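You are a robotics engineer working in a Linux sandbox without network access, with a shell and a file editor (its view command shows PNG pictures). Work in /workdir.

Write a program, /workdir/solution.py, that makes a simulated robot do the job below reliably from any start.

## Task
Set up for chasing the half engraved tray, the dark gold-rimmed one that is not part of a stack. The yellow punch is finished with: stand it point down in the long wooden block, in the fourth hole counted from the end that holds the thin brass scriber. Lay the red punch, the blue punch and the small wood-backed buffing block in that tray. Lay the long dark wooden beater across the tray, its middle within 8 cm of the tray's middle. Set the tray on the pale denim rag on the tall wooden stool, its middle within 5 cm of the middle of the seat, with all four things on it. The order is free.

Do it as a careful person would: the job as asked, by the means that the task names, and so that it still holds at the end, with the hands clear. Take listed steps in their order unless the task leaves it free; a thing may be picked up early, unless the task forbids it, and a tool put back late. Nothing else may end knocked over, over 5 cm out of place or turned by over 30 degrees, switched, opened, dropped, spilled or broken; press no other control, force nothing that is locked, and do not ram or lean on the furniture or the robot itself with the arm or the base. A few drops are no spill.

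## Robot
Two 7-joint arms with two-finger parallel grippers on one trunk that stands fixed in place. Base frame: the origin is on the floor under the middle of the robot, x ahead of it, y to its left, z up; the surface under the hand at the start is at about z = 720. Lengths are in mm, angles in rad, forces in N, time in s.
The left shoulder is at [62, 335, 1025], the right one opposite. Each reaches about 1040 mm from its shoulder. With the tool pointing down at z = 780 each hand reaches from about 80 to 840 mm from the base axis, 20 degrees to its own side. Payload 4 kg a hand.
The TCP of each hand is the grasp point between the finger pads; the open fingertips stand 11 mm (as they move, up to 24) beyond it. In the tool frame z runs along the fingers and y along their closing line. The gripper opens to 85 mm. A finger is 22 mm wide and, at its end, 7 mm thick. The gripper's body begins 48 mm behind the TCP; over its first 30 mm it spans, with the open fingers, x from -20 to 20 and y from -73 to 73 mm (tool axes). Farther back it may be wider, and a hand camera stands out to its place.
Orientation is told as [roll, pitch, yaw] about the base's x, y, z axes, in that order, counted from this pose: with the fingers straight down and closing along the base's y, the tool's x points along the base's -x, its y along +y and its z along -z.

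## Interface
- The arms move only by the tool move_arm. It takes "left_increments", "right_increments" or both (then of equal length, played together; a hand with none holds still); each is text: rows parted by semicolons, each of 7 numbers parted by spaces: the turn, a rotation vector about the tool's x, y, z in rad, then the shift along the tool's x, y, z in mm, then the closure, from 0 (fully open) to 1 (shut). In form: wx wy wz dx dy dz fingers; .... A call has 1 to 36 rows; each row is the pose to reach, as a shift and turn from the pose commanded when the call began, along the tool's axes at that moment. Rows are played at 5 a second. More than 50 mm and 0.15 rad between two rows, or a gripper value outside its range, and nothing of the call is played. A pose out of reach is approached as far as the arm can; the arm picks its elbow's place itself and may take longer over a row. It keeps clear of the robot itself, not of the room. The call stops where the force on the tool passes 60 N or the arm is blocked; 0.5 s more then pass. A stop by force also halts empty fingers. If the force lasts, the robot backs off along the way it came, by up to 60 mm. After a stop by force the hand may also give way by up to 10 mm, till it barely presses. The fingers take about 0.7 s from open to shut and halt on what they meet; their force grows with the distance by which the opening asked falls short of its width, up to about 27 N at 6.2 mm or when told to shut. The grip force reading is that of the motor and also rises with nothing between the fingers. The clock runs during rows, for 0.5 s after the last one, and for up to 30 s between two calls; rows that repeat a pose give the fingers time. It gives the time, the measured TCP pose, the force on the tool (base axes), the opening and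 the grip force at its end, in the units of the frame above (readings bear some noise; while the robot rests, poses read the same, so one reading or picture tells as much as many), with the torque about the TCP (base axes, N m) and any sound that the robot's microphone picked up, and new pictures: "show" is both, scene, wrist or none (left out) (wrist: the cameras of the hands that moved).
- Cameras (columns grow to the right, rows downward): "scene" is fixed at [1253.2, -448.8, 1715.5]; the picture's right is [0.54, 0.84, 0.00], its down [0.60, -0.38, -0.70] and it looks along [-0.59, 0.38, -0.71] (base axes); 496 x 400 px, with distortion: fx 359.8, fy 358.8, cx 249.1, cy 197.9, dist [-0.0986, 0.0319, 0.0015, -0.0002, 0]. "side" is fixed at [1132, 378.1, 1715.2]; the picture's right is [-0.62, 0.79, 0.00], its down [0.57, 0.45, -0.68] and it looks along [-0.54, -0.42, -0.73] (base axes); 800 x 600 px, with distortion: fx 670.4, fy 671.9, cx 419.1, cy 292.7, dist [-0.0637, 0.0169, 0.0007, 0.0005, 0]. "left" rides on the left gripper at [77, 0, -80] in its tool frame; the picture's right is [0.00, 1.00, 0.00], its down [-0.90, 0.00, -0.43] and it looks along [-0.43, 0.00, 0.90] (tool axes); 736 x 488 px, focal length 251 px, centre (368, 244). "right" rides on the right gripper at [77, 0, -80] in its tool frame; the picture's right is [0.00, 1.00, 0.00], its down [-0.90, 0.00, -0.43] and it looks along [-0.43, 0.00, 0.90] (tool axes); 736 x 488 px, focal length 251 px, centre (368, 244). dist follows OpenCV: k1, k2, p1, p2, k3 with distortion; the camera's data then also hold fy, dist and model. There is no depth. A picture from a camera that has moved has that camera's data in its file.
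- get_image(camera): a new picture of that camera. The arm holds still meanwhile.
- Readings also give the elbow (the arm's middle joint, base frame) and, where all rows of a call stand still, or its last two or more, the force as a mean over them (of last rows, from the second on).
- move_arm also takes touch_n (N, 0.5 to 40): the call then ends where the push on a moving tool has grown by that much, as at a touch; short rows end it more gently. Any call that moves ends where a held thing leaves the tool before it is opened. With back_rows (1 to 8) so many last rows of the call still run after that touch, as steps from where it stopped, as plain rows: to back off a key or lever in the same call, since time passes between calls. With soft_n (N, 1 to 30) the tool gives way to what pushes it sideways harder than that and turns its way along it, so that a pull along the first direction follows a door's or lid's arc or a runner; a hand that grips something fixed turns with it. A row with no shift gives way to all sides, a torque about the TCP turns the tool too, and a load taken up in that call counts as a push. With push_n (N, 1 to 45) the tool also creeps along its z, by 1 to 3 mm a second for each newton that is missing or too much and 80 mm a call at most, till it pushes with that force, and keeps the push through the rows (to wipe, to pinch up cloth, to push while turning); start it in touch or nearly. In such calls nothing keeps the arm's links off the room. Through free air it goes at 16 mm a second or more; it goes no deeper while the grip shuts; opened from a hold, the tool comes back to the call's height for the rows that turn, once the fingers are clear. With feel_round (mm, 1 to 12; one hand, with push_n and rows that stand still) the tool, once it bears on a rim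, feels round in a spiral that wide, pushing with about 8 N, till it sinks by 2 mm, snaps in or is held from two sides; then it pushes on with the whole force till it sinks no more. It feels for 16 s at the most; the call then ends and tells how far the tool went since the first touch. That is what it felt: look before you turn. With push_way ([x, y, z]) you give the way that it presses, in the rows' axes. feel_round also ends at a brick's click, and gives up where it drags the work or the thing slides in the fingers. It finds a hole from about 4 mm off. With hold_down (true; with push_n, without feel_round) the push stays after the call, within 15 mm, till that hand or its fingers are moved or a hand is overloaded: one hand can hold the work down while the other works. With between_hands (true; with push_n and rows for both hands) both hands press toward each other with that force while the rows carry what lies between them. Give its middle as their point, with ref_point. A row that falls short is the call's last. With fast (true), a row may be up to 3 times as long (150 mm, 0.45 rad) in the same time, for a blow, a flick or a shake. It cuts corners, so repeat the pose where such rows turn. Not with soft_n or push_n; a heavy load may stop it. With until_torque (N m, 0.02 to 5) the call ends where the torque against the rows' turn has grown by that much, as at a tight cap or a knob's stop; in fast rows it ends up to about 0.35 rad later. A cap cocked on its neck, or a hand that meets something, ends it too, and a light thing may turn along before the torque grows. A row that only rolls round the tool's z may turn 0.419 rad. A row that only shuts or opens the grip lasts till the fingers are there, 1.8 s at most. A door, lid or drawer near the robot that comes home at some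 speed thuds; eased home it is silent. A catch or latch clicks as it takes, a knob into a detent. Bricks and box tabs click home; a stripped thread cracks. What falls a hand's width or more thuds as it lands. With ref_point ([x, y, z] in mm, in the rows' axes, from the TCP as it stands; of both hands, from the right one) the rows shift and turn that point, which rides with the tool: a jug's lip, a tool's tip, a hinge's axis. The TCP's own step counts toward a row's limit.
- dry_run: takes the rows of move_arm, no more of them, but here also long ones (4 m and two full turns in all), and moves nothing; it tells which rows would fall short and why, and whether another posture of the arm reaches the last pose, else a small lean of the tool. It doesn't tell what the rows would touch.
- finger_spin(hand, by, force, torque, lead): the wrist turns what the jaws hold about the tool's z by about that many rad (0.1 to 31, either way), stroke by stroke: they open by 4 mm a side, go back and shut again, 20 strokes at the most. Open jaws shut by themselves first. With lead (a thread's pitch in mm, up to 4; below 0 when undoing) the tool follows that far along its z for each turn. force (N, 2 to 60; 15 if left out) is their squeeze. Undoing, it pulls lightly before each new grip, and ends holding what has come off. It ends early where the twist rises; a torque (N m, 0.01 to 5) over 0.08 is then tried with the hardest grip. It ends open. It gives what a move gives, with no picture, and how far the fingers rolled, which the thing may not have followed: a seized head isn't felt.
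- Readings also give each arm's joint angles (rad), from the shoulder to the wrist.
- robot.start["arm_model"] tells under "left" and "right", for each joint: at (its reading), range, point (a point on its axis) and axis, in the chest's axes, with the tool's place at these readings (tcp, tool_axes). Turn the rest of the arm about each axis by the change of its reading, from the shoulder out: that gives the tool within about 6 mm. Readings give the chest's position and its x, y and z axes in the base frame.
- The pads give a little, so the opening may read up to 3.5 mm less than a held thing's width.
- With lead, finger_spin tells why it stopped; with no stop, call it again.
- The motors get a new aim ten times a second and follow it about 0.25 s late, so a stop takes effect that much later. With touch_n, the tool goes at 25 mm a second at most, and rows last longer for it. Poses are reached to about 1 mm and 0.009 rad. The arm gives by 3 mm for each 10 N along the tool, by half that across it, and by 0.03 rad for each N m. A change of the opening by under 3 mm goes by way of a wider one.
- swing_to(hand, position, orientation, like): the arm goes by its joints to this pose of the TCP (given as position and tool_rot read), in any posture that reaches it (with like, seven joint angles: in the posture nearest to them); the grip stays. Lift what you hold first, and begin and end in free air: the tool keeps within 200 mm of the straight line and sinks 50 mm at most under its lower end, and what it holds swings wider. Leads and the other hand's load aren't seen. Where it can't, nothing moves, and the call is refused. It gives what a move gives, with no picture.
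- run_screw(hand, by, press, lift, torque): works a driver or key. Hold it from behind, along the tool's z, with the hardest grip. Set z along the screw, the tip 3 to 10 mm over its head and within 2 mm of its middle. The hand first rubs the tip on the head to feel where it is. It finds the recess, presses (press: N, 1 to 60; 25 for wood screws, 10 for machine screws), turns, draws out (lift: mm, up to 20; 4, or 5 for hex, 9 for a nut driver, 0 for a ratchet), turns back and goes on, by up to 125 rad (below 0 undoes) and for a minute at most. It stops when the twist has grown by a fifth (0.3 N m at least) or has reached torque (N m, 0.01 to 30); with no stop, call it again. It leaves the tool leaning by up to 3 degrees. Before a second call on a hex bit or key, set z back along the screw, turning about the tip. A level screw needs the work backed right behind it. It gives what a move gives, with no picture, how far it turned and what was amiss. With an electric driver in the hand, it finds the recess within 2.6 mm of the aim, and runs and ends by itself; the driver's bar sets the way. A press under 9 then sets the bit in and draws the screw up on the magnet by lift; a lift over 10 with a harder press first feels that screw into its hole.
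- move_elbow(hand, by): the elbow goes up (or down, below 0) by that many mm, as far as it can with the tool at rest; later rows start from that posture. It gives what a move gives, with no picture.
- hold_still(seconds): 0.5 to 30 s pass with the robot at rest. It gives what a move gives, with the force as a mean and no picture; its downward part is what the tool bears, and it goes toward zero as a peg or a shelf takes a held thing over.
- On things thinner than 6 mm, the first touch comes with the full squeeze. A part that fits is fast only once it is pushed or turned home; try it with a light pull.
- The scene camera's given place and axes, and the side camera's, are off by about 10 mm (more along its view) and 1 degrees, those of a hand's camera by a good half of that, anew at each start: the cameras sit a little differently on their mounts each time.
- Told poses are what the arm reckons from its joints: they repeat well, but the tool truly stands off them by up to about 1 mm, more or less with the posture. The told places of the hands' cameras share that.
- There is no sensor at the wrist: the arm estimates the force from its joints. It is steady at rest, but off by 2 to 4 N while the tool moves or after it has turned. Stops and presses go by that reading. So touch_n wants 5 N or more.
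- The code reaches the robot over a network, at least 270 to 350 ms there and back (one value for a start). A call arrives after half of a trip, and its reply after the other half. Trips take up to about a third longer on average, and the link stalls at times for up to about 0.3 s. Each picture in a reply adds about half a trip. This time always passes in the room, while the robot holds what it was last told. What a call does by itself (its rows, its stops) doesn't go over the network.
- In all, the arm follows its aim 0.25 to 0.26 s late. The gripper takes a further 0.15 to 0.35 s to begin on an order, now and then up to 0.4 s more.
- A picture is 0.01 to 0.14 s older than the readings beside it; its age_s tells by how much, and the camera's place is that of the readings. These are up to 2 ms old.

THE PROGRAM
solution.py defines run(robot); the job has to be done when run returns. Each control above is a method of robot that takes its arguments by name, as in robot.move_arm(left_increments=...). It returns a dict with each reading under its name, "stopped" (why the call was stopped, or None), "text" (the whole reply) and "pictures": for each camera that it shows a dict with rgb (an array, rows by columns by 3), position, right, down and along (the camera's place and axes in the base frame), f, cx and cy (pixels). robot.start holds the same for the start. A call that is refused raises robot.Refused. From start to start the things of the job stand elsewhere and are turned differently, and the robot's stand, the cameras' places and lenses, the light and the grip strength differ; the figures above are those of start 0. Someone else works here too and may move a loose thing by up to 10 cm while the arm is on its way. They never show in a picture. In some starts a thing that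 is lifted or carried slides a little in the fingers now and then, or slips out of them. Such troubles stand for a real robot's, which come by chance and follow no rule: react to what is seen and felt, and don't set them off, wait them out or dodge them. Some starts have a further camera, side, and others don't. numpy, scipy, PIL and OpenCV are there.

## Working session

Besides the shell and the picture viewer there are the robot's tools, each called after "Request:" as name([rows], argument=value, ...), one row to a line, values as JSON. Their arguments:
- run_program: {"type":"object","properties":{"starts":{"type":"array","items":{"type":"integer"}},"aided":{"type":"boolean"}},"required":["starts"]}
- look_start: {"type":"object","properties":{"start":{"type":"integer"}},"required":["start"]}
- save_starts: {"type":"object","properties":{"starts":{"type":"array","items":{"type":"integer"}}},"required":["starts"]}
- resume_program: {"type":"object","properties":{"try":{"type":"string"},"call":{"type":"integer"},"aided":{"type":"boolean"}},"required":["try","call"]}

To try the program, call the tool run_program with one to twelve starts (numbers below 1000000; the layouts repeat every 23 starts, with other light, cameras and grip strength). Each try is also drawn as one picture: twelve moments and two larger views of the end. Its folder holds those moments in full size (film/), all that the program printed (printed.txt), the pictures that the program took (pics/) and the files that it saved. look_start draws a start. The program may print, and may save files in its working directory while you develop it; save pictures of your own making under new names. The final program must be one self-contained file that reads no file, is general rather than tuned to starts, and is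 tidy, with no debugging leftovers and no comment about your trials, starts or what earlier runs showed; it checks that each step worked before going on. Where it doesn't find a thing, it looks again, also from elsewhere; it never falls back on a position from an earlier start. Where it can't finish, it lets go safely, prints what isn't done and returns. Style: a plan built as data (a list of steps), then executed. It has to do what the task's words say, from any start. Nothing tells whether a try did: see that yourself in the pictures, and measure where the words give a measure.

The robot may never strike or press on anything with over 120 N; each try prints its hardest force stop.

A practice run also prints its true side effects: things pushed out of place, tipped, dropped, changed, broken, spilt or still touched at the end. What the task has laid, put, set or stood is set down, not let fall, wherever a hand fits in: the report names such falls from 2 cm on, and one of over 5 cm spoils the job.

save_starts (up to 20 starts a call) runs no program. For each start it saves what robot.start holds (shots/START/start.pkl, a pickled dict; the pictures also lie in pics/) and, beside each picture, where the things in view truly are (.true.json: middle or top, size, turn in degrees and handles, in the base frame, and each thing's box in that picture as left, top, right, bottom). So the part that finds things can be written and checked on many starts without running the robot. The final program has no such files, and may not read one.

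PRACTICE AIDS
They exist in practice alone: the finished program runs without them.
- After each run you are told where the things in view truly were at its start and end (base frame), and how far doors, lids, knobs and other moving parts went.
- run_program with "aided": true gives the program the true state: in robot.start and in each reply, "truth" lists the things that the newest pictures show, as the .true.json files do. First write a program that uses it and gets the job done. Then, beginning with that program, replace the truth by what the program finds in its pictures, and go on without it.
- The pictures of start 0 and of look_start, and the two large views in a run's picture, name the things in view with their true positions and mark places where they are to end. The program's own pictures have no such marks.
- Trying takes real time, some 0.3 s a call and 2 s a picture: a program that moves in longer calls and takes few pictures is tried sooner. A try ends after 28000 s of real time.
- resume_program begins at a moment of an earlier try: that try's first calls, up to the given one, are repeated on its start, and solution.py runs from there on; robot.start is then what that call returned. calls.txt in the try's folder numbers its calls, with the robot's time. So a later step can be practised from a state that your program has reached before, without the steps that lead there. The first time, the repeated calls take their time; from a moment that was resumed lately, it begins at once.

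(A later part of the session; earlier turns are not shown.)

```bash
cd /workdir; cat src/c_find.py
```

```text
# ------------------------------------------------------------------ the things
# A thing's frame has its origin in the middle, x along its length (toward a punch's point) and z up.

YELLOW, RED, BLUE = "yellow punch", "red punch", "blue punch"
BUFFER, BEATER, TRAY, BLOCK, SEAT = "buffing block", "beater", "tray", "punch block", "seat"
PUNCHES = (YELLOW, RED, BLUE)
THINGS = (TRAY, BLOCK, *PUNCHES, BUFFER, BEATER)    # what others rest on comes first

HOLES = np.linspace(-100, 100, 6)       # along the block, from the scriber's end
HOLE_DEPTH = 34.0
TRAY_RADIUS, TRAY_FLOOR_RADIUS = 161.0, 105.0
TRAY_PROFILE = ((0, 105, 127, 152, 161), (-10, -10, -5, 16, 21))     # radius, height of the inner face


def area(xs, ys, z=0.0):
    return np.array([(x, y, z) for x in xs for y in ys], float)


def span(half, step):
    return np.linspace(-half, half, int(2 * half / step) + 1)


def outline(half_x, half_y, offsets, step, z=0.0):
    """Points along a rectangle's sides, moved outward by each of the offsets."""
    sides = [area(span(half_x, step), (-half_y - d, half_y + d), z) for d in offsets]
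    ends = [area((-half_x - d, half_x + d), span(half_y, step), z) for d in offsets]
    return np.vstack(sides + ends)


def rings(radii, z, count=72):
    return np.array([heading(a) * r + UP * z for r in radii for a in np.arange(count) * 360 / count])


def spheres(points, radius):
    return np.column_stack([points, np.full(len(points), radius)])


@dataclass(frozen=True, eq=False)
class Kind:
    """The shape and looks of a thing as it lies."""
    name: str
    half: tuple         # half of the length, width and height
    cues: tuple         # (look, points in the thing's frame, weight); the first one marks the thing
    body: np.ndarray    # spheres that fill it
    least: float = 0.5  # the lowest score at which it counts as seen


def punch_kind(name, colour, printed=0.0):
    """`printed` weighs against more of the colour all round, as on a label or wrapper."""
    sleeve = span(20, 2.5) + 3.5
    return Kind(name, (48, 6.5, 6.5), (
        (colour, area(sleeve, span(5.5, 1.3)), 1.0),
        (colour, area(sleeve, (-10.5, -9, -7.5, 7.5, 9, 10.5)), -0.6),
        (colour, area((-24, -22, -20, 27, 29, 31), (-4, 0, 4)), -0.4),
        ("light", area(range(-42, -22, 3), (-2.5, 0, 2.5)), -0.35),
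        ("light", area(range(29, 42, 2), (-1.5, 0, 1.5)), 0.25),
        (colour, outline(24, 6, (8, 14, 20, 26), 8) + (3.5, 0, 0), -printed),
    ), spheres(area(span(42, 7), [0]), 6.3), least=0.4)


def filling(half, radius):
    """Spheres that fill a box."""
    return spheres(np.array(list(itertools.product(*(span(h - radius, 1.2 * radius) if h - radius > 0.6 * radius else
                                                     np.unique([radius - h, h - radius]) for h in half)))), radius)


def buffer_kind(half, look="wood", felt_edge=0):
    """`felt_edge` is the width of the felt beside the wood, where both face up."""
    length, width, z = half[0], half[1] - felt_edge / 2, half[2] - (9 if look == "wood" else 0)
    return Kind(BUFFER, half, (
        (look, area(span(length - 2, 4), span(width - 1.5, 3), z), 1.0),
        (look, outline(length, width, (2, 5, 8), 5, z), -1.0),
    ), filling(half, 9), least=0.55)


def beater_kind(width, height):
    z = height - 12
    return Kind(BEATER, (179, width, height), (
        ("brown", area(span(168, 8), span(width - 3.5, 5), z), 1.0),
        ("brown", area(span(165, 10), np.outer((-1, 1), width + vec(2.5, 5.5, 9.5)).ravel(), z), -0.6),
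        ("brown", area((-192, -187, -182, 182, 187, 192), (-10, 0, 10), z), -0.2),
        ("brown", area((-176, -171, -166, 166, 171, 176), (-10, 0, 10), z), 0.2),
    ), filling((179, width, height), 15), least=0.6)


def around_holes(points):
    return np.vstack([points + (x, 0, 0) for x in HOLES])


KINDS = {kind.name: kind for kind in (
    punch_kind(YELLOW, "yellow"),
    punch_kind(RED, "red", printed=4.0),
    punch_kind(BLUE, "blue"),
    buffer_kind((35, 22.5, 17)),
    beater_kind(23.5, 15),
    Kind(BLOCK, (130, 36, 21), (
        ("wood", area(span(126, 9), (-33, -25, -15, 15, 25, 33), 21), 0.6),
        ("wood", area(span(126, 9), (-43, -39, 39, 43), 21), -0.2),
        ("wood", area((-160, -150, -140, -134, 134, 140, 150, 160), span(30, 10), 21), -0.3),
        ("wood", area((-126, -120, -114, 114, 120, 126), span(30, 10), 21), 0.3),
        ("dark", around_holes(outline(6, 6, (1.5, 0, -3), 4, 21)), 0.8),
        ("dark", around_holes(outline(6, 6, (3.5, 5), 4, 21)), -0.8),
    ), np.empty((0, 4)), least=0.85),
    Kind(TRAY, (161, 161, 21), (
        ("gold", np.vstack([rings([155], 17), rings([157.5], 19), rings([160], 20)]), 1.0),
        ("gold", rings((163, 165), 20), -0.7),
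        ("gold", rings((144, 148), 11), -0.3),
    ), np.vstack([spheres(rings([r], z, 48), 8) for r, z in ((153, 13), (122, -3), (85, -12.5))]), least=0.15),
)}

# Other ways in which a thing may come to lie when it falls.
TUMBLED = {
    BUFFER: [buffer_kind((35, 22.5, 17), "felt"), buffer_kind((35, 17, 22.5), felt_edge=8),
             buffer_kind((22.5, 17, 35), felt_edge=8)],
    BEATER: [beater_kind(15, 23.5)],
}


def standing(T):
    return T[2, 0] < -0.7


def upright(place, facing):
    """The frame of a punch that stands point down, its z toward the bearing `facing`."""
    return pose(place, about("z", facing) @ about("y", 90))


def box_distance(T, half):
    def distance(points):
        out = np.abs(carry(inverse(T), points)) - half
        return np.linalg.norm(np.maximum(out, 0), axis=-1) + np.minimum(out.max(axis=-1), 0)
    return distance


def post_distance(centre, radius, top):
    """Distance to something round that reaches up to top(r) at the radius r."""
    def distance(points):
        r = np.linalg.norm(points[..., :2] - centre[:2], axis=-1)
        out, above = r - radius, points[..., 2] - top(r)
        return np.hypot(np.maximum(out, 0), np.maximum(above, 0)) + np.minimum(np.maximum(out, above), 0)
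    return distance


def spheres_distance(balls):
    tree = cKDTree(balls[:, :3])

    def distance(points):
        gaps, nearest = tree.query(points, k=3)
        return (gaps - balls[nearest, 3]).min(axis=-1)
    return distance


class Scene:
    """Where things are believed to be."""

    def __init__(self):
        self.poses = {}
        self.kinds = dict(KINDS)
        self.scores = {}            # of the sightings that the poses come from
        self.doubtful = set()       # things whose pose a look has yet to confirm
        self.fallen = set()         # things that have slipped from the fingers and not been set down since
        self.block_read = False     # whether the block's frame is known to point away from the scriber
        self.tools = []             # frames, in the block's frame, of the other tools that stand in it
        self.seat_half = None       # half of the seat's length and width
        self.stacks = []            # (x, y, top) of the stacks of trays
        self.bare = None            # a place on the table that is free of anything but the tray

    def knows(self, name):
        return name in self.poses and name not in self.doubtful

    def place(self, name):
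        return self.poses[name][:3, 3]

    def riders(self):
        """The things that go along when the tray is lifted."""
        return [name for name in (*PUNCHES, BUFFER, BEATER)
                if name in self.poses and flat_distance(self.place(name), self.place(TRAY)) < TRAY_RADIUS - 15]

    def hole(self, number):
        """The middle of a hole's mouth, counted from 1 at the scriber's end."""
        return carry(self.poses[BLOCK], (HOLES[number - 1], 0, KINDS[BLOCK].half[2]))

    def ground(self, name, xy):
        """The height of what the named thing could lie on at these places."""
        points = np.concatenate([xy, np.zeros_like(xy[..., :1])], axis=-1)
        height = np.full(xy.shape[:-1], TABLE)
        supports = {TRAY: [SEAT], BLOCK: [], BUFFER: [SEAT, TRAY], BEATER: [SEAT, TRAY]}
        for support in supports.get(name, [BLOCK, SEAT, TRAY]):
            if support in self.poses:
                T, half = self.poses[support], (*self.seat_half, 0) if support == SEAT else KINDS[support].half
                local = carry(inverse(T), points)
                if support == TRAY:
                    r = np.linalg.norm(local[..., :2], axis=-1)
                    height = np.where(r < TRAY_RADIUS + 2, T[2, 3] + np.interp(r, *TRAY_PROFILE), height)
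                else:
                    height = np.where((np.abs(local[..., :2]) < half[:2]).all(axis=-1), T[2, 3] + half[2], height)
        return height

    def resting(self, kind, spots):
        """The poses in which a thing would lie at these spots (x, y, yaw)."""
        name, (length, _, thickness) = kind.name, kind.half
        along = np.linspace(0.1, 1, 30) * (length - 4 if name not in (TRAY, BLOCK) else 1)
        ahead = np.column_stack([np.cos(np.radians(spots[:, 2])), np.sin(np.radians(spots[:, 2]))])
        props = []
        for side in (-1, 1):
            heights = self.ground(name, spots[:, None, :2] + side * along[:, None] * ahead[:, None])
            props.append((along[np.argmax(heights + 1e-3 * along, axis=1)], heights.max(axis=1)))
        (back, low), (front, high) = props
        slope = np.clip((high - low) / (back + front), -0.6, 0.6)
        poses = levels(spots, low + slope * back + thickness)
        poses[:, :3, :3] = poses[:, :3, :3] @ Rotation.from_rotvec(np.outer(-np.arctan(slope), (0, 1, 0))).as_matrix()
        return poses

    def obstacles(self):
        """Distance functions of everything that is known to stand in the way, by name."""
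        found = {"table": lambda points: points[..., 2] - TABLE}
        for name, T in self.poses.items():
            if name == TRAY:
                found[name] = post_distance(T[:3, 3], TRAY_RADIUS, lambda r, z=T[2, 3]: z + np.interp(r, *TRAY_PROFILE))
            elif name == SEAT:
                found[name] = box_distance(shifted(T, -400 * UP), (*np.add(self.seat_half, (20, 60)), 400))
            else:
                found[name] = box_distance(T, self.kinds[name].half)
        for i, tool in enumerate(self.tools):
            found[f"tool {i}"] = box_distance(self.poses[BLOCK] @ tool, (45, 7, 7))
        for i, stack in enumerate(self.stacks):
            found[f"stack {i}"] = post_distance(stack, TRAY_RADIUS + 25, lambda r, z=stack[2]: z + 15)
        return found


# ------------------------------------------------------------------ finding things

def levels(spots, heights):
    poses = np.tile(np.eye(4), (len(spots), 1, 1))
    poses[:, :3, :3] = Rotation.from_rotvec(np.outer(np.radians(spots[:, 2]), UP)).as_matrix()
    poses[:, :2, 3], poses[:, 2, 3] = spots[:, :2], heights
    return poses


def scores(cues, poses, views):
    """How well the cues fit the views at each of the poses. What is mostly hidden scores less."""
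    total, visible = 0.0, None
    for look, points, weight in cues:
        places = np.einsum("mij,nj->mni", poses[:, :3, :3], points) + poses[:, None, :3, 3]
        samples = [view.sample(places, view.look(look)) for view in views]
        count = sum(seen.sum(axis=1) for _, seen in samples)
        total = total + weight * sum((values * seen).sum(axis=1) for values, seen in samples) / np.maximum(count, 1)
        if visible is None:
            visible = np.any([seen for _, seen in samples], axis=0).mean(axis=1)
    return total * ramp(visible, 0.3, 0.6)


def climb(score, start, steps, rounds=40):
    """A pattern search for the best score near start."""
    moves = np.array(list(itertools.product(*[(0, -1, 1) if s else (0,) for s in steps]))) * steps
    best, scale = np.array(start, float), 1.0
    for _ in range(rounds):
        tried = score(best + scale * moves)
        pick = int(np.argmax(tried))
        best = best + scale * moves[pick]
        scale *= 0.5 if pick == 0 else 1.0
        if scale < 0.04:
            break
    return best, float(tried[pick])


def look_map(views, look, points):
    """A look, averaged over the views that see each of the points."""
    samples = [view.sample(points, view.look(look)) for view in views]
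    count = sum(seen for _, seen in samples)
    return (sum(values * seen for values, seen in samples) / np.maximum(count, 1)).astype(np.float32)


def summits(values, patch, count, apart):
    """The places of the highest local maxima of a map."""
    cells = np.argwhere((values == ndimage.maximum_filter(values, int(apart / patch.step) | 1)) & (values > 0.08))
    return patch.place(cells[np.argsort(-values[tuple(cells.T)])[:count]])


def rim_map(views, patch, z):
    """For each place, how much of a gold rim goes round it at the height z."""
    n = int(TRAY_RADIUS / patch.step) + 2
    ring = ramp(np.abs(np.hypot(*(np.indices((2 * n + 1,) * 2) - n)) * patch.step - 157), 4 + patch.step, 3)
    gold = look_map(views, "gold", patch.at_height(z))
    return cv2.filter2D(gold, -1, ring / ring.sum(), borderType=cv2.BORDER_CONSTANT)


Sighting = collections.namedtuple("Sighting", "score kind pose")


def find_lying(scene, kind, views, near, reach):
    """The best fit for a thing that lies within reach of the place near."""
    name, (length, width, thickness) = kind.name, kind.half
    patch = Patch(near, np.add(reach, length), 3.0 if name in PUNCHES else 4.0)
    if name == TRAY:
        supports = {TABLE, scene.place(SEAT)[2] if SEAT in scene.poses else TABLE}
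        likely = np.max([rim_map(views, patch, z + 40) for z in supports], axis=0)
        yaws, slides, steps = [0], np.zeros(1), (3, 3, 0)
    else:
        look, points, _ = kind.cues[0]
        marked = look_map(views, look, patch.at_height(scene.ground(name, patch.xy) + thickness + points[0, 2]))
        likely = blur(marked, 0.8 * width / patch.step) - blur(marked, 2 * width / patch.step)
        yaws = np.arange(0, 360 if name in PUNCHES else 180, 6 if length > 100 else 15)
        step = min(0.5 * width, 6)
        slides, steps = vec(*fanned(0, 2.5, int(length / 2.5))), (step, step, np.degrees(step / length))
    spots = np.array([[(*xy, yaw) for yaw in yaws] for xy in summits(likely, patch, 30, 30)])
    if not len(spots):
        return Sighting(0.0, kind, None)
    block = scene.obstacles().get(BLOCK) if name != BLOCK else None

    def score(tried):
        poses = scene.resting(kind, tried)
        beyond = np.maximum(np.abs(tried[:, :2] - near[:2]) - reach, 0).sum(axis=1)
        in_block = block(poses[:, :3, 3]) < 0 if block else 0
        return scores(kind.cues, poses, views) - 0.5 * (np.abs(poses[:, 2, 0]) + in_block) - 0.004 * beyond

    def settle(spot):
        for _ in range(2):
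            line = spot + np.outer(slides, heading(spot[2]))
            spot, best = climb(score, line[np.argmax(score(line))], steps)
        return spot, best

    first = score(spots.reshape(-1, 3)).reshape(spots.shape[:2])
    seeds = [spots[i, first[i].argmax()] for i in np.argsort(-first.max(axis=1))[:4]]
    if name in scene.poses:
        seeds.append(vec(*scene.place(name)[:2], bearing(scene.poses[name][:3, 0])))
    spot, best = max(map(settle, seeds), key=lambda fit: fit[1])
    return Sighting(best, kind, scene.resting(kind, spot[None])[0])


def find_standing(scene, kind, view):
    """The best fit for a punch that stands, or leans, in one of the block's holes."""
    cues = [(look, points[points[:, 0] < 8], weight) for look, points, weight in kind.cues[:4]]

    def fit(pivot):
        frame = upright((0, 0, kind.half[0] - HOLE_DEPTH + 7), bearing(view.place - pivot))

        def leaned(tried):
            poses = np.tile(pose(pivot), (len(tried), 1, 1))
            poses[:, :3, :3] = Rotation.from_rotvec(tried[:, :2] @ np.eye(2, 3), degrees=True).as_matrix()
            poses[:, :2, 3] += tried[:, 2:]
            return poses @ frame

        def score(tried):
            return scores(cues, leaned(tried), [view]) + 0.15 - tried ** 2 @ (0.0002, 0.0002, 0.006, 0.006)

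        found, best = climb(score, np.zeros(4), (5, 5, 1.5, 1.5), rounds=9)
        return Sighting(best, kind, leaned(found[None])[0])

    numbers = range(2 if scene.block_read else 1, len(HOLES) + 1)      # the first hole holds the scriber
    return max((fit(scene.hole(number) - 7 * UP) for number in numbers), key=lambda sighting: sighting.score)


def find(scene, name, views, near, reach):
    """The sighting of a thing that the views show near that place, or None."""
    tumbled = name in scene.fallen or scene.kinds[name] is not KINDS[name]
    kinds = [KINDS[name], *(TUMBLED.get(name, []) if tumbled else [])]
    fits = [find_lying(scene, kind, views, near, reach) for kind in kinds]
    if name in PUNCHES and BLOCK in scene.poses and flat_distance(scene.place(BLOCK), near) < np.max(reach) + 130:
        fits += [find_standing(scene, KINDS[name], view) for view in views]
    best = max(fits, key=lambda fit: fit.score)
    return best if best.score > best.kind.least else None


def credible(scene, name, sighting):
    """A small patch of colour far from where a punch was may be anything, so that has to fit well."""
    strayed = name in PUNCHES and name in scene.poses and flat_distance(sighting.pose[:3, 3], scene.place(name)) > 350
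    return not strayed or sighting.score > 0.7


def agree(name, A, B):
    """Whether two sightings of a thing differ by no more than their errors."""
    if standing(A) or standing(B):
        return standing(A) and standing(B) and flat_distance(A[:3, 3], B[:3, 3]) < 15
    in_line = abs(A[:3, 0] @ B[:3, 0]) > np.cos(np.radians(3 if name == BLOCK else 12))
    return flat_distance(A[:3, 3], B[:3, 3]) < (9 if name == TRAY else 6) and (in_line or name == TRAY)


def in_plain_view(scene, name, view):
    """Whether a thing, where it is believed to be, would be near and all but unhidden in the view."""
    marks = carry(scene.poses[name], scene.kinds[name].cues[0][1][::3])
    toward = view.place - scene.place(name)
    if np.linalg.norm(toward) > 470 or unit(toward)[2] < 0.6:
        return False
    seen = view.sample(marks[None], view.grey)[1][0]
    if standing(scene.poses[name]):
        return seen.all() and 0.8 < unit(toward)[2] < 0.98
    sight_lines = marks + np.linspace(0.04, 1, 40)[:, None, None] * (view.place - marks)
    for other, distance in scene.obstacles().items():
        if other != name:
            seen &= distance(sight_lines).min(axis=0) > 0
    return seen.mean() > 0.8


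def read_block(scene, views):
    """Points the block's frame away from the scriber's end and notes the other tools in it.
    False if the scriber cannot be told in these views."""
    def tool_in(x, lean):
        return pose((x, 0, 21 - HOLE_DEPTH), turn(np.radians([*lean, 0]))) @ upright((0, 0, 79), 0)

    leans = [lean for lean in itertools.product(range(-21, 22, 3), repeat=2) if np.hypot(*lean) < 23]
    shaft = area(span(35, 5), [0])
    ends = []
    for x in (HOLES[0], HOLES[-1]):
        frames = np.array([tool_in(x, lean) for lean in leans])
        brass = [scores([("brass", shaft, 1.0)], scene.poses[BLOCK] @ frames, [view]) for view in views]
        agreed = np.mean(brass, axis=0)
        ends.append((agreed.max(), frames[agreed.argmax()]))
    (weak, _), (strong, scriber) = sorted(ends, key=lambda end: end[0])
    if strong < 0.25 or strong < 1.6 * weak:
        return False
    if scriber[0, 3] > 0:
        scene.poses[BLOCK], scriber = scene.poses[BLOCK] @ level((0, 0, 0), 180), level((0, 0, 0), 180) @ scriber
    scene.tools = [scriber]
    for number in range(2, len(HOLES) + 1):
        mouth = level(scene.hole(number), bearing(scene.poses[BLOCK][:3, 0]))[None]
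        empty = max(scores([("dark", area(span(5, 2), span(5, 2)), 1.0)], mouth, [view])[0] for view in views)
        known = any(flat_distance(scene.place(n), mouth[0, :3, 3]) < 15 for n in PUNCHES if n in scene.poses)
        if empty < 0.7 and not known:
            scene.tools.append(upright((HOLES[number - 1], 0, 39), 0))
    return True


def find_stacks(views):
    """The tall stacks of trays, as (x, y, top)."""
    patch, rims = Patch((600, 0), (550, 1100), 6.0), []
    for z in np.arange(TABLE + 100, TABLE + 450, 7):
        cell, score = peak_of(rim_map(views, patch, z))
        rims.append((score, *patch.place(cell), z))
    least, stacks = max(0.2, 0.7 * max(rims)[0]), []
    for score, *place in reversed(rims):
        if score > least and all(flat_distance(place, other) > TRAY_RADIUS for other in stacks):
            stacks.append(vec(*place))
    return stacks


def denim_patches(views):
    """The middles of denim-coloured patches that stand high above the table, placed by stereo."""
    for view in views:
        denim = cv2.erode((view.look("denim") * view.clear > 0.7).astype(np.uint8), np.ones((7, 7), np.uint8))
        count, labels, stats, _ = cv2.connectedComponentsWithStats(denim)
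        for label in sorted(range(1, count), key=lambda i: -stats[i, cv2.CC_STAT_AREA])[:3]:
            rows, columns = np.nonzero(cv2.dilate((labels == label).astype(np.uint8), np.ones((9, 9), np.uint8)))
            pixels = np.column_stack([columns, rows])[None, ::1 + len(rows) // 3000]
            own = view.grey[pixels[..., 1], pixels[..., 0]]

            def agreement(z):
                samples = [other.sample(view.on_plane(pixels, z), other.grey) for other in views if other is not view]
                return max(np.corrcoef(own[seen], grey[seen])[0, 1] if seen.mean() > 0.5 else 0
                           for grey, seen in samples)

            if len(rows) > 1500 and view.rays(pixels)[..., 2].max() < -0.1:
                z = max(np.arange(TABLE + 150, view.place[2] - 100, 4.0), key=agreement, default=TABLE)
                z = max(z + span(4, 0.5), key=agreement)
                if agreement(z) > 0.6:
                    yield view.on_plane(pixels, z)[0].mean(axis=0)


def find_seat(views):
    """The top of the stool and its half sizes, from the bare wood round the rag; or None."""
    for rag in denim_patches(views):
        patch = Patch(rag, 380, 2.0)

        def agreed(look):
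            samples = [view.sample(patch.at_height(rag[2]), view.look(look)) for view in views]
            least = np.min([np.where(seen, values, 1) for values, seen in samples], axis=0)
            return (least > 0.45) & (sum(seen for _, seen in samples) >= 2)

        wood = agreed("brown")
        top = cv2.morphologyEx((wood | agreed("denim")).astype(np.uint8), cv2.MORPH_CLOSE, np.ones((5, 5), np.uint8))
        top = cv2.morphologyEx(top, cv2.MORPH_OPEN, cv2.getStructuringElement(cv2.MORPH_ELLIPSE, (15, 15)))
        labels = cv2.connectedComponents(top)[1]
        wood &= (labels == labels[patch.shape[0] // 2, patch.shape[1] // 2]) & (labels > 0)
        if wood.sum() * patch.step ** 2 > 8000:
            middle, (length, width), yaw = cv2.minAreaRect(patch.xy[wood].astype(np.float32))
            if length < width:
                length, width, yaw = width, length, yaw + 90
            if width > 150 and length < 480:
                return level((*middle, rag[2]), yaw), (length / 2, width / 2)
    return None
```

```bash
cd /workdir; cat t37.py; cat ed.py; cat ev.py; cat mkres.py; cat fall.sh; cat sab.py; cat log.py
```

```text
import glob, sys, time, pickle
from rp import *
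exec(''.join(open(f).read() for f in sorted(glob.glob('/workdir/src/[d-f]_*.py'))))
from util import start
def world(run,call):
    R=Run(run); pics=[int(m[1]) for l in open(f'runs/{run}/log.txt') if (m:=re.match(r'  #(\d+) pic',l))]
    vi=1+sum(p<=call for p in pics); d=[d for d in R.spots if d['views'][0]<=vi][-1]; sc,vs=R.setup(d)
    class Rb: start=start(int(run.split('start')[1])%23)
    w=Porter(Rb); w.scene=sc
    return w,sc,vs[0],R
if __name__=='__main__':
    w,sc,v,R=world('030_start303',29); T=sc.poses[BLUE]; print(T[:3,3],bearing(T[:3,0]),sc.stacks,[ (sc.poses[BLOCK]@t)[:3,3] for t in sc.tools])
    cv2.imwrite('v/x.png',bgr(v.rgb))
    for h in HANDS:
        pl=w.planner(h,[BLUE],True)
        for g in grips(KINDS[BLUE],T,T)[:20]:
            G=T@g.tool; print(h,G[:3,2],g.opening,pl.arm.spans(way_out(G)).all(),{k:round(float(x.min())) for k,x in pl.clearances(close_by(G),hand_spheres(g.opening)).items() if x.min()<8 and k!='table'})
def sub(p,*pairs):
    s=open(p).read()
    for a,b in pairs:
        assert s.count(a)==1,(p,a,s.count(a)); s=s.replace(a,b)
    open(p,'w').write(s)
def between(p,a,b,new):
    s=open(p).read(); i=s.index(a); j=s.index(b,i); open(p,'w').write(s[:i]+new+s[j:])
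A,B,C,D,E,F=['src/'+n for n in 'a_geo.py b_view.py c_find.py d_body.py e_goals.py f_work.py'.split()]
import sys,re
# ev.py RUN: events in short
for run in sys.argv[1:]:
    print('==',run); out=[]; last=''
    for l in open(f'/workdir/runs/{run}/log.txt'):
        l=re.sub(r' +',' ',l.strip()).replace('[ ','[')
        if m:=re.match(r'#(\d+)',l): n=m[1]
        if l.startswith('STEP'): name=l[5:11]; out.append('\n#%s %s:'%(n,name[:3]))
        elif l.startswith('SABO'): out.append('SAB%s'%re.sub(r'\.\d*','',l[l.index('['):l.index(']')+1]))
        elif l.startswith('SETBACK'): out.append('!'+('slip' if 'no longer' in l else 'moved' if 'not where' in l else l[8:28]))
        elif l.startswith('CLOSE'): out.append('C'+('+' if 'True' in l else '-'))
        elif l.startswith('AIM'): out.append('A')
        elif l.startswith('LOWER'): out.append('L%.0f'%float(l[6:]))
        elif l.startswith('INSERT'): out.append('I'+l[7])
        elif l.startswith('spot') and out and l[5:11]==name:
            m=re.match(r'spot .*? (ok|MISSING) ([\d.]+) ?(\[[^\]]*\])? ?(\S+)? ?(err=\[[^\]]*\])?',l)
            s='?' if m[1]!='ok' else '%s%s%s'%(m[2],re.sub(r'\.\d*','',m[3]),'S' if m[4]=='standing' else '')
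            if m[5] and max(abs(float(v)) for v in m[5][5:-1].split())>3.5: s+='E'+re.sub(r'\.\d*','',m[5][4:])
            if s!=out[-1]: out.append(s)
    print(' '.join(out))
# mkres.py RUN CALL [extra.py]: solution.py that goes on from that call with the scene recorded at the last picture before it
import sys,re,pickle,glob,base64
run,call=sys.argv[1],int(sys.argv[2])
pics=[int(m[1]) for l in open(f'runs/{run}/log.txt') if (m:=re.match(r'  #(\d+) pic',l))]
vi=1+sum(p<=call for p in pics)
recs=[]; f=open(f'runs/{run}/rec.pkl','rb')
while True:
    try: recs.append(pickle.load(f))
    except EOFError: break
views=[d for k,d in recs if k=='view']; d=[d for k,d in recs if k=='spot' and d['views'][0]<=vi][-1]
d['colours']={v['hand']:v['colour'] for v in views}
src=''.join(open(f).read() for f in sorted(glob.glob('src/[a-f]_*.py')))
src+=f'''
import base64 as _b64, pickle as _pk
_D=_pk.loads(_b64.b64decode({base64.b64encode(pickle.dumps(d))!r}))
def _survey(w):
    vars(w.scene).update(_D['scene'])
    for n,h in _D['halves'].items(): w.scene.kinds[n]=next((k for k in [KINDS[n],*TUMBLED.get(n,[])] if k.half==h),KINDS[n])
    for h,c in w.body.cameras.items(): c.mount[:]=_D['mounts'][h]; c.table_colour=_D['colours'][h]
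    globals().get('_after_survey',lambda w:None)(w)
Looker.survey=_survey
'''+open('log.py').read()+''.join('\n'+open(f).read() for f in sys.argv[3:])
open('solution.py','w').write(src); print(d['name'],d['scene']['doubtful'],d['scene']['fallen'])
cd /workdir; (timeout 550 python fake.py 0 1 2 3 4 5 6 7 8 9 10 11 > /tmp/f1.txt 2>&1 & timeout 550 python fake.py 12 13 14 15 16 17 18 19 20 21 22 > /tmp/f2.txt 2>&1; wait); cat /tmp/f1.txt /tmp/f2.txt | grep -v Done | uniq -c | cut -c7- | sed 's/ az/ /g;s/calls=[0-9]* //'

# ---- development only: the program lets things fall now and then, to exercise its recovery
_W={}; _DROPS=collections.Counter()
_wrap(Looker,'survey',before=lambda s:_W.update(w=s,rng=np.random.default_rng(int(s.body.robot.start['pictures']['left']['rgb'].sum())%100000)))
_play=Body.play
_MAX={BLUE:2,YELLOW:2,RED:2,BUFFER:3,BEATER:2}
def _sab(s,paths,**options):
    hand=next(iter(paths)); path=paths[hand]
    if len(s.loads)==1 and hand in s.loads and s.loads[hand].grip.name!=TRAY and len(path)>3:
        rng,name=_W['rng'],s.loads[hand].grip.name
        cut=rng.integers(2,len(path)+1)
        if _DROPS[name]<_MAX[name] and path[cut-1][2,3]>800 and rng.random()<(0.75 if len(path)>6 else 0.3):
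            _DROPS[name]+=1
            if _play(s,{hand:path[:cut]},**options): return True
            pl=_W['w'].planner(hand)
            for _ in range(20):
                T=s.tool(hand); axis=heading(rng.uniform(0,360)); tilt=rng.uniform(0,{BUFFER:1.3,BEATER:0.3}.get(name,0.5))
                pre=sweep(T,T[:3,3]+25*tilt*UP,30,tilt=axis*tilt); d=heading(rng.uniform(0,360) if T[0,3]>390 else rng.uniform(-80,80))*rng.uniform(5,35)
                fl=np.array([shifted(pre[-1],k*d) for k in (1,2,3)]); way=np.concatenate([pre,fl])
                if pl.room(way,s.outline(hand))>20 and pl.trace(way,s.angles(hand)) is not None:
                    _play(s,{hand:pre}); break
            else: fl=np.array([s.tool(hand)]*3); tilt=0
            s.openings[hand]=min(s.gap(hand)+16,OPEN)
            s.call(s.robot.move_arm,**{hand+'_increments':s.rows(hand,fl)})
            _log('SABOTAGE',name,s.tool(hand)[:3,3],'tilt %.1f'%tilt)
            s.fingers(hand,SHUT); _log('  (still held)'); return _play(s,{hand:straight(s.tool(hand),path[-1],20)},**options)
    return _play(s,paths,**options)
Body.play=_sab


# ---- development logging (not part of the final program)
import time as _time, pickle as _pickle
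np.set_printoptions(precision=1, suppress=True, linewidth=200)
_LOG = open('log.txt', 'w', buffering=1)
_KEY = {YELLOW: 'yellow', RED: 'red', BLUE: 'blue', BUFFER: 'felt', BEATER: 'wooden', TRAY: 'half'}
_S = dict(truth={}, calls=0, views=[])
def _log(*a): print(*a, file=_LOG)
def _truth(r):
    T = r.get('truth')
    if T:
        T = T['things'] if isinstance(T, dict) else T
        _S['truth'] = {t['name'].split()[0]: t for t in T}
class _Spy:
    def __init__(s, robot): s.r = robot; s.start = robot.start; s.Refused = robot.Refused; _truth(robot.start)
    def get_image(s, **kw):
        r = s.r.get_image(**kw); _S['calls'] += 1; _truth(r)
        _log('  #%d pic %s' % (_S['calls'], kw['camera']), *['%s%s/%s/%s' % (k[:3], np.array(t['centre']), t.get('yaw'), t.get('tilt')) for k, t in _S['truth'].items() if 'centre' in t and k in _KEY.values()]); return r
    def __getattr__(s, name):
        def call(**kw):
            r = getattr(s.r, name)(**kw); _S['calls'] += 1
            extra = [l for l in r['text'].split('\n') if l and not l.startswith(('clock', 'left_', 'right_', 'chest'))]
            for h in [kw['hand']] if 'hand' in kw else [h for h in HANDS if h + '_increments' in kw]:
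              _log('  #%d %s t=%.0f %s n=%d%s p=%s F=%s gap=%.1f gf=%.0f q=%s %s' % (_S['calls'], name[:4], r['clock'], h[0], kw.get(h + '_increments', '').count(';') + 1, ' touch' if 'touch_n' in kw else '', np.array(r[h + '_position']), np.array(r[h + '_wrist_force']), r[h + '_finger_gap'], r[h + '_finger_force'], ' '.join('%.2f' % v for v in r[h + '_joint angles']), ' | '.join(e[:90] for e in extra)))
            return r
        return call
def _wrap(cls, name, before=None, after=None):
    f = getattr(cls, name)
    def g(s, *a, **k):
        if before: before(s, *a, **k)
        try: r = f(s, *a, **k)
        except Setback as e:
            if name in ('perform', 'survey', 'empty_hands'): _log('SETBACK', e)
            raise
        if after: after(s, r, *a, **k)
        return r
    setattr(cls, name, g)
_find = find
def find(scene, name, *a):
    r = _find(scene, name, *a); find.score = r.score if r else 0; return r
def _spot(s, r, name, views, near, reach, *a, **k):
    T = s.scene.poses.get(name); t = _S['truth'].get(_KEY.get(name))
    e = ''
    if r and t and len(views) == 1: e = 'err=%s yaw %.0f' % (T[:3, 3] - t['centre'], (bearing(T[:3, 0]) - t['yaw'] + 90) % 180 - 90 if name in (RED, BUFFER, BEATER) else 0)
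    _log('    spot %s %s %.2f %s %s %s' % ('block' if name == BLOCK else name[:6], 'ok' if r else 'MISSING', find.score, T[:3, 3] if r else '', ('standing' if standing(T) else '%.0f' % bearing(T[:3, 0])) if r else '', e))
_wrap(Looker, 'spot', after=_spot)
_wrap(Looker, 'survey', after=lambda s, r: _log('SURVEY seat %s %s stacks %s tools %d mounts %s' % (s.scene.poses.get(SEAT, np.eye(4))[:3, 3], np.array(s.scene.seat_half or 0), s.scene.stacks, len(s.scene.tools), [c.mount * (1, 1, 1, 1e3, 1e3, 1e3) for c in s.body.cameras.values()])))
_wrap(Worker, 'perform', before=lambda s, n, g: _log('STEP', n, 'cpu=%.0f' % _time.process_time()))
_wrap(Worker, 'empty_hands')
_wrap(Worker, 'close_on', after=lambda s, r, h, T, g: _log('  CLOSE', g.name, r, 'tool-grasp', s.body.tool(h)[:3, 3] - (T @ g.tool)[:3, 3], 'z', s.body.tool(h)[:3, 2] * 100))
_wrap(Worker, 'lower', after=lambda s, r, *a: _log('  LOWER %.1f' % r))
_wrap(Worker, 'carry_to', after=lambda s, r, *a: _log('  AIM', r[:3, 3], '%.0f' % bearing(r[:3, 0])))
_wrap(Worker, 'insert', after=lambda s, r, h, aim: _log('  INSERT', r, s.body.tool(h)[:3, 3] - (aim @ s.body.loads[h].grip.tool)[:3, 3]))
def _travel(s, paths):
    _S['q'] = {}
    for hand, path in paths.items():
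        q = s.body.angles(hand)
        for T in path: q, _ = s.body.arms[hand].follow(T, q)
        _S['q'][hand] = q
_wrap(Mover, 'travel', before=_travel, after=lambda s, r, p: _log('  TRAVEL qdiff', *['%.2f' % np.abs(q - s.body.angles(h)).max() for h, q in _S['q'].items()]))
def _pd(p):
    T = p.grip.tool; side = bearing(T[:3, 3]); L = about('z', -side) @ T[:3, :3]
    return 'side%.0f/sk%.0f/sw%.0f' % (side, np.degrees(np.arcsin(-L[1, 2])), np.degrees(np.linalg.norm(p.swivel)))
_wrap(Porter, 'plan_carrying', after=lambda s, r, g: _log('  CARRYPLAN', r and (r[0][:3, 3], '%.0f' % bearing(r[0][:3, 0]), [_pd(p) for p, _ in r[1].values()])))
_REC = open('rec.pkl', 'wb')
def _view(s, r, hand, picture=None):
    r.index = len(_S['views']); _S['views'].append(1)
    _pickle.dump(('view', dict(index=r.index, hand=hand, blockers=r.blockers.astype(np.float32), truth=dict(_S['truth']), colour=r.camera.table_colour)), _REC); _REC.flush()
_wrap(Body, 'view', after=_view)
def _pre(s, name, views, near, reach, *a, **k):
    c = s.scene
    _pickle.dump(('spot', dict(name=name, views=[v.index for v in views], near=near, reach=reach, mounts={h: k.mount.copy() for h, k in s.body.cameras.items()},
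        halves={n: k.half for n, k in c.kinds.items()}, scene={k: v for k, v in vars(c).items() if k != 'kinds'})), _REC); _REC.flush()
_wrap(Looker, 'spot', before=_pre)
_run = run
def run(robot):
    _run(_Spy(robot)); _log('END cpu=%.0f' % _time.process_time())
```

```bash
cd /workdir; python ev.py 030_start303 | head -60; echo; python ev.py 030_start304 | tail -60
```

```text
== 030_start303

#12 blu: 0.81[531 309 775]S C+ SAB[592 348 857] !slip 
#23 blu: 1.05[596 349 726] !no hand can bring th 
#29 blu: 1.03[596 349 726] !no hand can bring th 
#32 yel: 0.96[506 -48 737]E[4 1 0] L-2 C+ SAB[470 -133 811] !slip 
#44 yel: 1.07[502 -90 737] 0.98[506 -91 737] L-2 C+ SAB[476 60 977] !slip 
#63 yel: 1.07[475 -34 737] 0.93[478 -36 737] L-2 C+ A IT 0.82[525 271 775]S 
#93 blu: !no hand can bring th 
#94 blu: 1.06[596 350 726] !no hand can bring th 
#97 red: 1.03[345 172 726] L-1 C+ !slip 
#106 red: 1.10[341 195 726] L15 1.07[341 195 726] 
#114 red: L-0 1.10[380 193 726] 
#122 red: 1.11[379 192 726] L-1 C+ A SAB[571 -152 830] !slip 
#136 red: 1.05[546 -139 737] 1.04[545 -141 737] L1 C+ A SAB[535 -126 833] !slip 
#152 red: 1.06[527 -129 737] 1.08[525 -130 737] L-2 C+ A L0 1.03[527 -93 737] 
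#170 blu: !no hand can bring th 
#171 blu: 1.01[596 350 726] !no hand can bring th 
#174 buf: 0.94[336 231 737 ] C+ !slip 
#180 buf: 0.97[338 225 737 ] 0.94[339 225 737 ] C+ !slip 
#188 buf: 0.97[339 232 737 ] 0.93[339 233 737 ] C+ !slip 
#196 buf: 0.97[339 234 737 ] 0.94[339 234 737 ] C+ A SAB[470 9 845] !slip 
#212 buf: 0.97[511 -8 748 ] 0.94[512 -8 748 ] C+ SAB[559 74 844] !slip 
#225 buf: 0.93[538 20 748 ] 0.93[539 19 748 ] C+ SAB[617 91 886 ] !slip 
#237 buf: ? 0.76[607 -91 749 ] 0.92[606 -90 748] C+ A L-1 0.87[536 23 748 ] 
#253 blu: !no hand can bring th 
#254 blu: 1.04[596 350 726] !no hand can bring th 
#257 bea: 1.18[545 -427 735 ] C+ SAB[533 -104 897] !slip 
#267 bea: 1.09[525 -79 776 ] 1.08[523 -79 777 ] C+ A SAB[527 -103 816] !slip 
#282 bea: 1.06[531 -62 777 ] 1.11[535 -63 776]E[4 1 1] C+ A L-1 1.11[535 -47 775] 
#299 blu: 1.05[596 349 726] !no hand can bring th 
#302 blu: 1.06[596 349 726] !no hand can bring th 
#305 tra: C+ C+ L4 
#329 blu: 1.02[596 350 726] !no hand can bring th

== 030_start304

#12 blu: 0.80[480 259 776 ]S C+ SAB[457 185 1030] !slip 
#23 blu: 1.05[491 226 768] 1.08[492 228 768] L-3 C+ SAB[466 -202 872] !slip 
#39 blu: 1.07[463 -200 739] 1.07[462 -200 739] L1 C+ A !slip 
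#53 blu: 1.09[474 -117 737] L-1 1.09[513 -122 737] 
#64 blu: 1.11[513 -123 737] L-2 C+ A L-0 1.05[458 -184 737] 
#80 yel: 1.01[455 -99 737] L-2 C+ !slip 
#90 yel: !a hand was stopped o 
#91 yel: 1.08[455 -63 737] 1.02[461 -63 737] L-2 C+ !slip 
#105 yel: 1.10[455 -55 737] 1.00[460 -56 737] L-2 C+ SAB[449 107 974 ] !slip 
#124 yel: 1.03[463 168 768] 0.98[462 164 768] L-2 C+ A IT 0.65[473 224 775]S 
#156 red: 1.09[288 120 726] L-3 C+ !slip 
#164 red: 1.05[328 183 726] 1.11[326 184 726] L-2 C+ SAB[382 -45 870] !slip 
#178 yel: 0.64[479 224 775]SE[4 0 -0] 
#180 red: 1.12[502 -67 737] L-3 C+ SAB[395 -90 856] !slip 
#192 red: 1.07[440 -70 737] 1.01[439 -72 737] L-3 C+ A !slip 
#205 red: 1.02[473 -140 737] 1.09[472 -141 737] L-3 C+ A L-1 1.03[466 -139 737] 
#223 buf: 0.96[275 222 737 ] 0.87[275 222 737 ] C+ SAB[494 -52 878 ] !slip 
#235 buf: 0.94[500 -43 748 ] 0.92[502 -44 748 ] C+ SAB[565 -30 851] !slip 
#247 buf: 0.84[550 -26 752]E[-2 -0 -5] 0.81[549 -28 751]E[-3 -2 -6] C+ SAB[577 -84 869] !slip 
#260 buf: 0.95[525 -73 748 ] 0.94[526 -73 748 ] C+ A L1 0.94[491 -26 748 ] 
#276 bea: 1.16[547 -524 735 ] 1.18[544 -523 735 ] C+ SAB[578 -448 848 ] !slip 
#289 bea: 1.10[541 -372 743] 1.17[535 -369 743]E[-7 2 0] C+ SAB[509 -83 914] !slip 
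#303 bea: 0.97[478 -92 784]E[-5 2 2] 1.03[491 -98 785]E[7 -3 3] C+ A L-2 0.98[453 -95 782]E[-10 2 2] 
#320 tra: C+ C+ L7 
#343 yel: 0.80[473 223 775]S 
#345 bea: 0.82[858 132 1123] C- !the fingers did not  
#351 bea: 0.72[858 134 1123]E[0 2 -4] 0.83[858 132 1123]E[0 0 -4] C- !the fingers did not  
#359 blu: 0.70[870 36 1088]E[0 -0 -4] 
#361 bea: 0.83[861 131 1121]E[4 -1 -6] C- !the fingers did not  
#367 bea: 0.72[862 133 1121]E[6 0 -5] 0.82[861 131 1121]E[5 -1 -5] C- !the fingers did not  
#375 buf: 0.84[911 191 1099 ]E[-3 0 -4 ] 
#377 bea: 0.80[861 128 1121]E[5 -4 -5] C- !the fingers did not  
#383 bea: 0.71[863 133 1121]E[7 0 -6] 0.83[861 131 1121]E[5 -2 -6] C- !the fingers did not  
#391 bea: 0.73[860 132 1121]E[4 -0 -6] 0.82[861 131 1121]E[5 -2 -6] C- !the fingers did not  
#399 bea: 0.73[861 133 1121]E[5 0 -6] 0.82[861 131 1121]E[5 -1 -6] C- !the fingers did not  
#407 bea: 0.73[861 132 1121]E[5 -0 -6] 0.83[861 131 1121]E[5 -1 -6] C- !the fingers did not 
```

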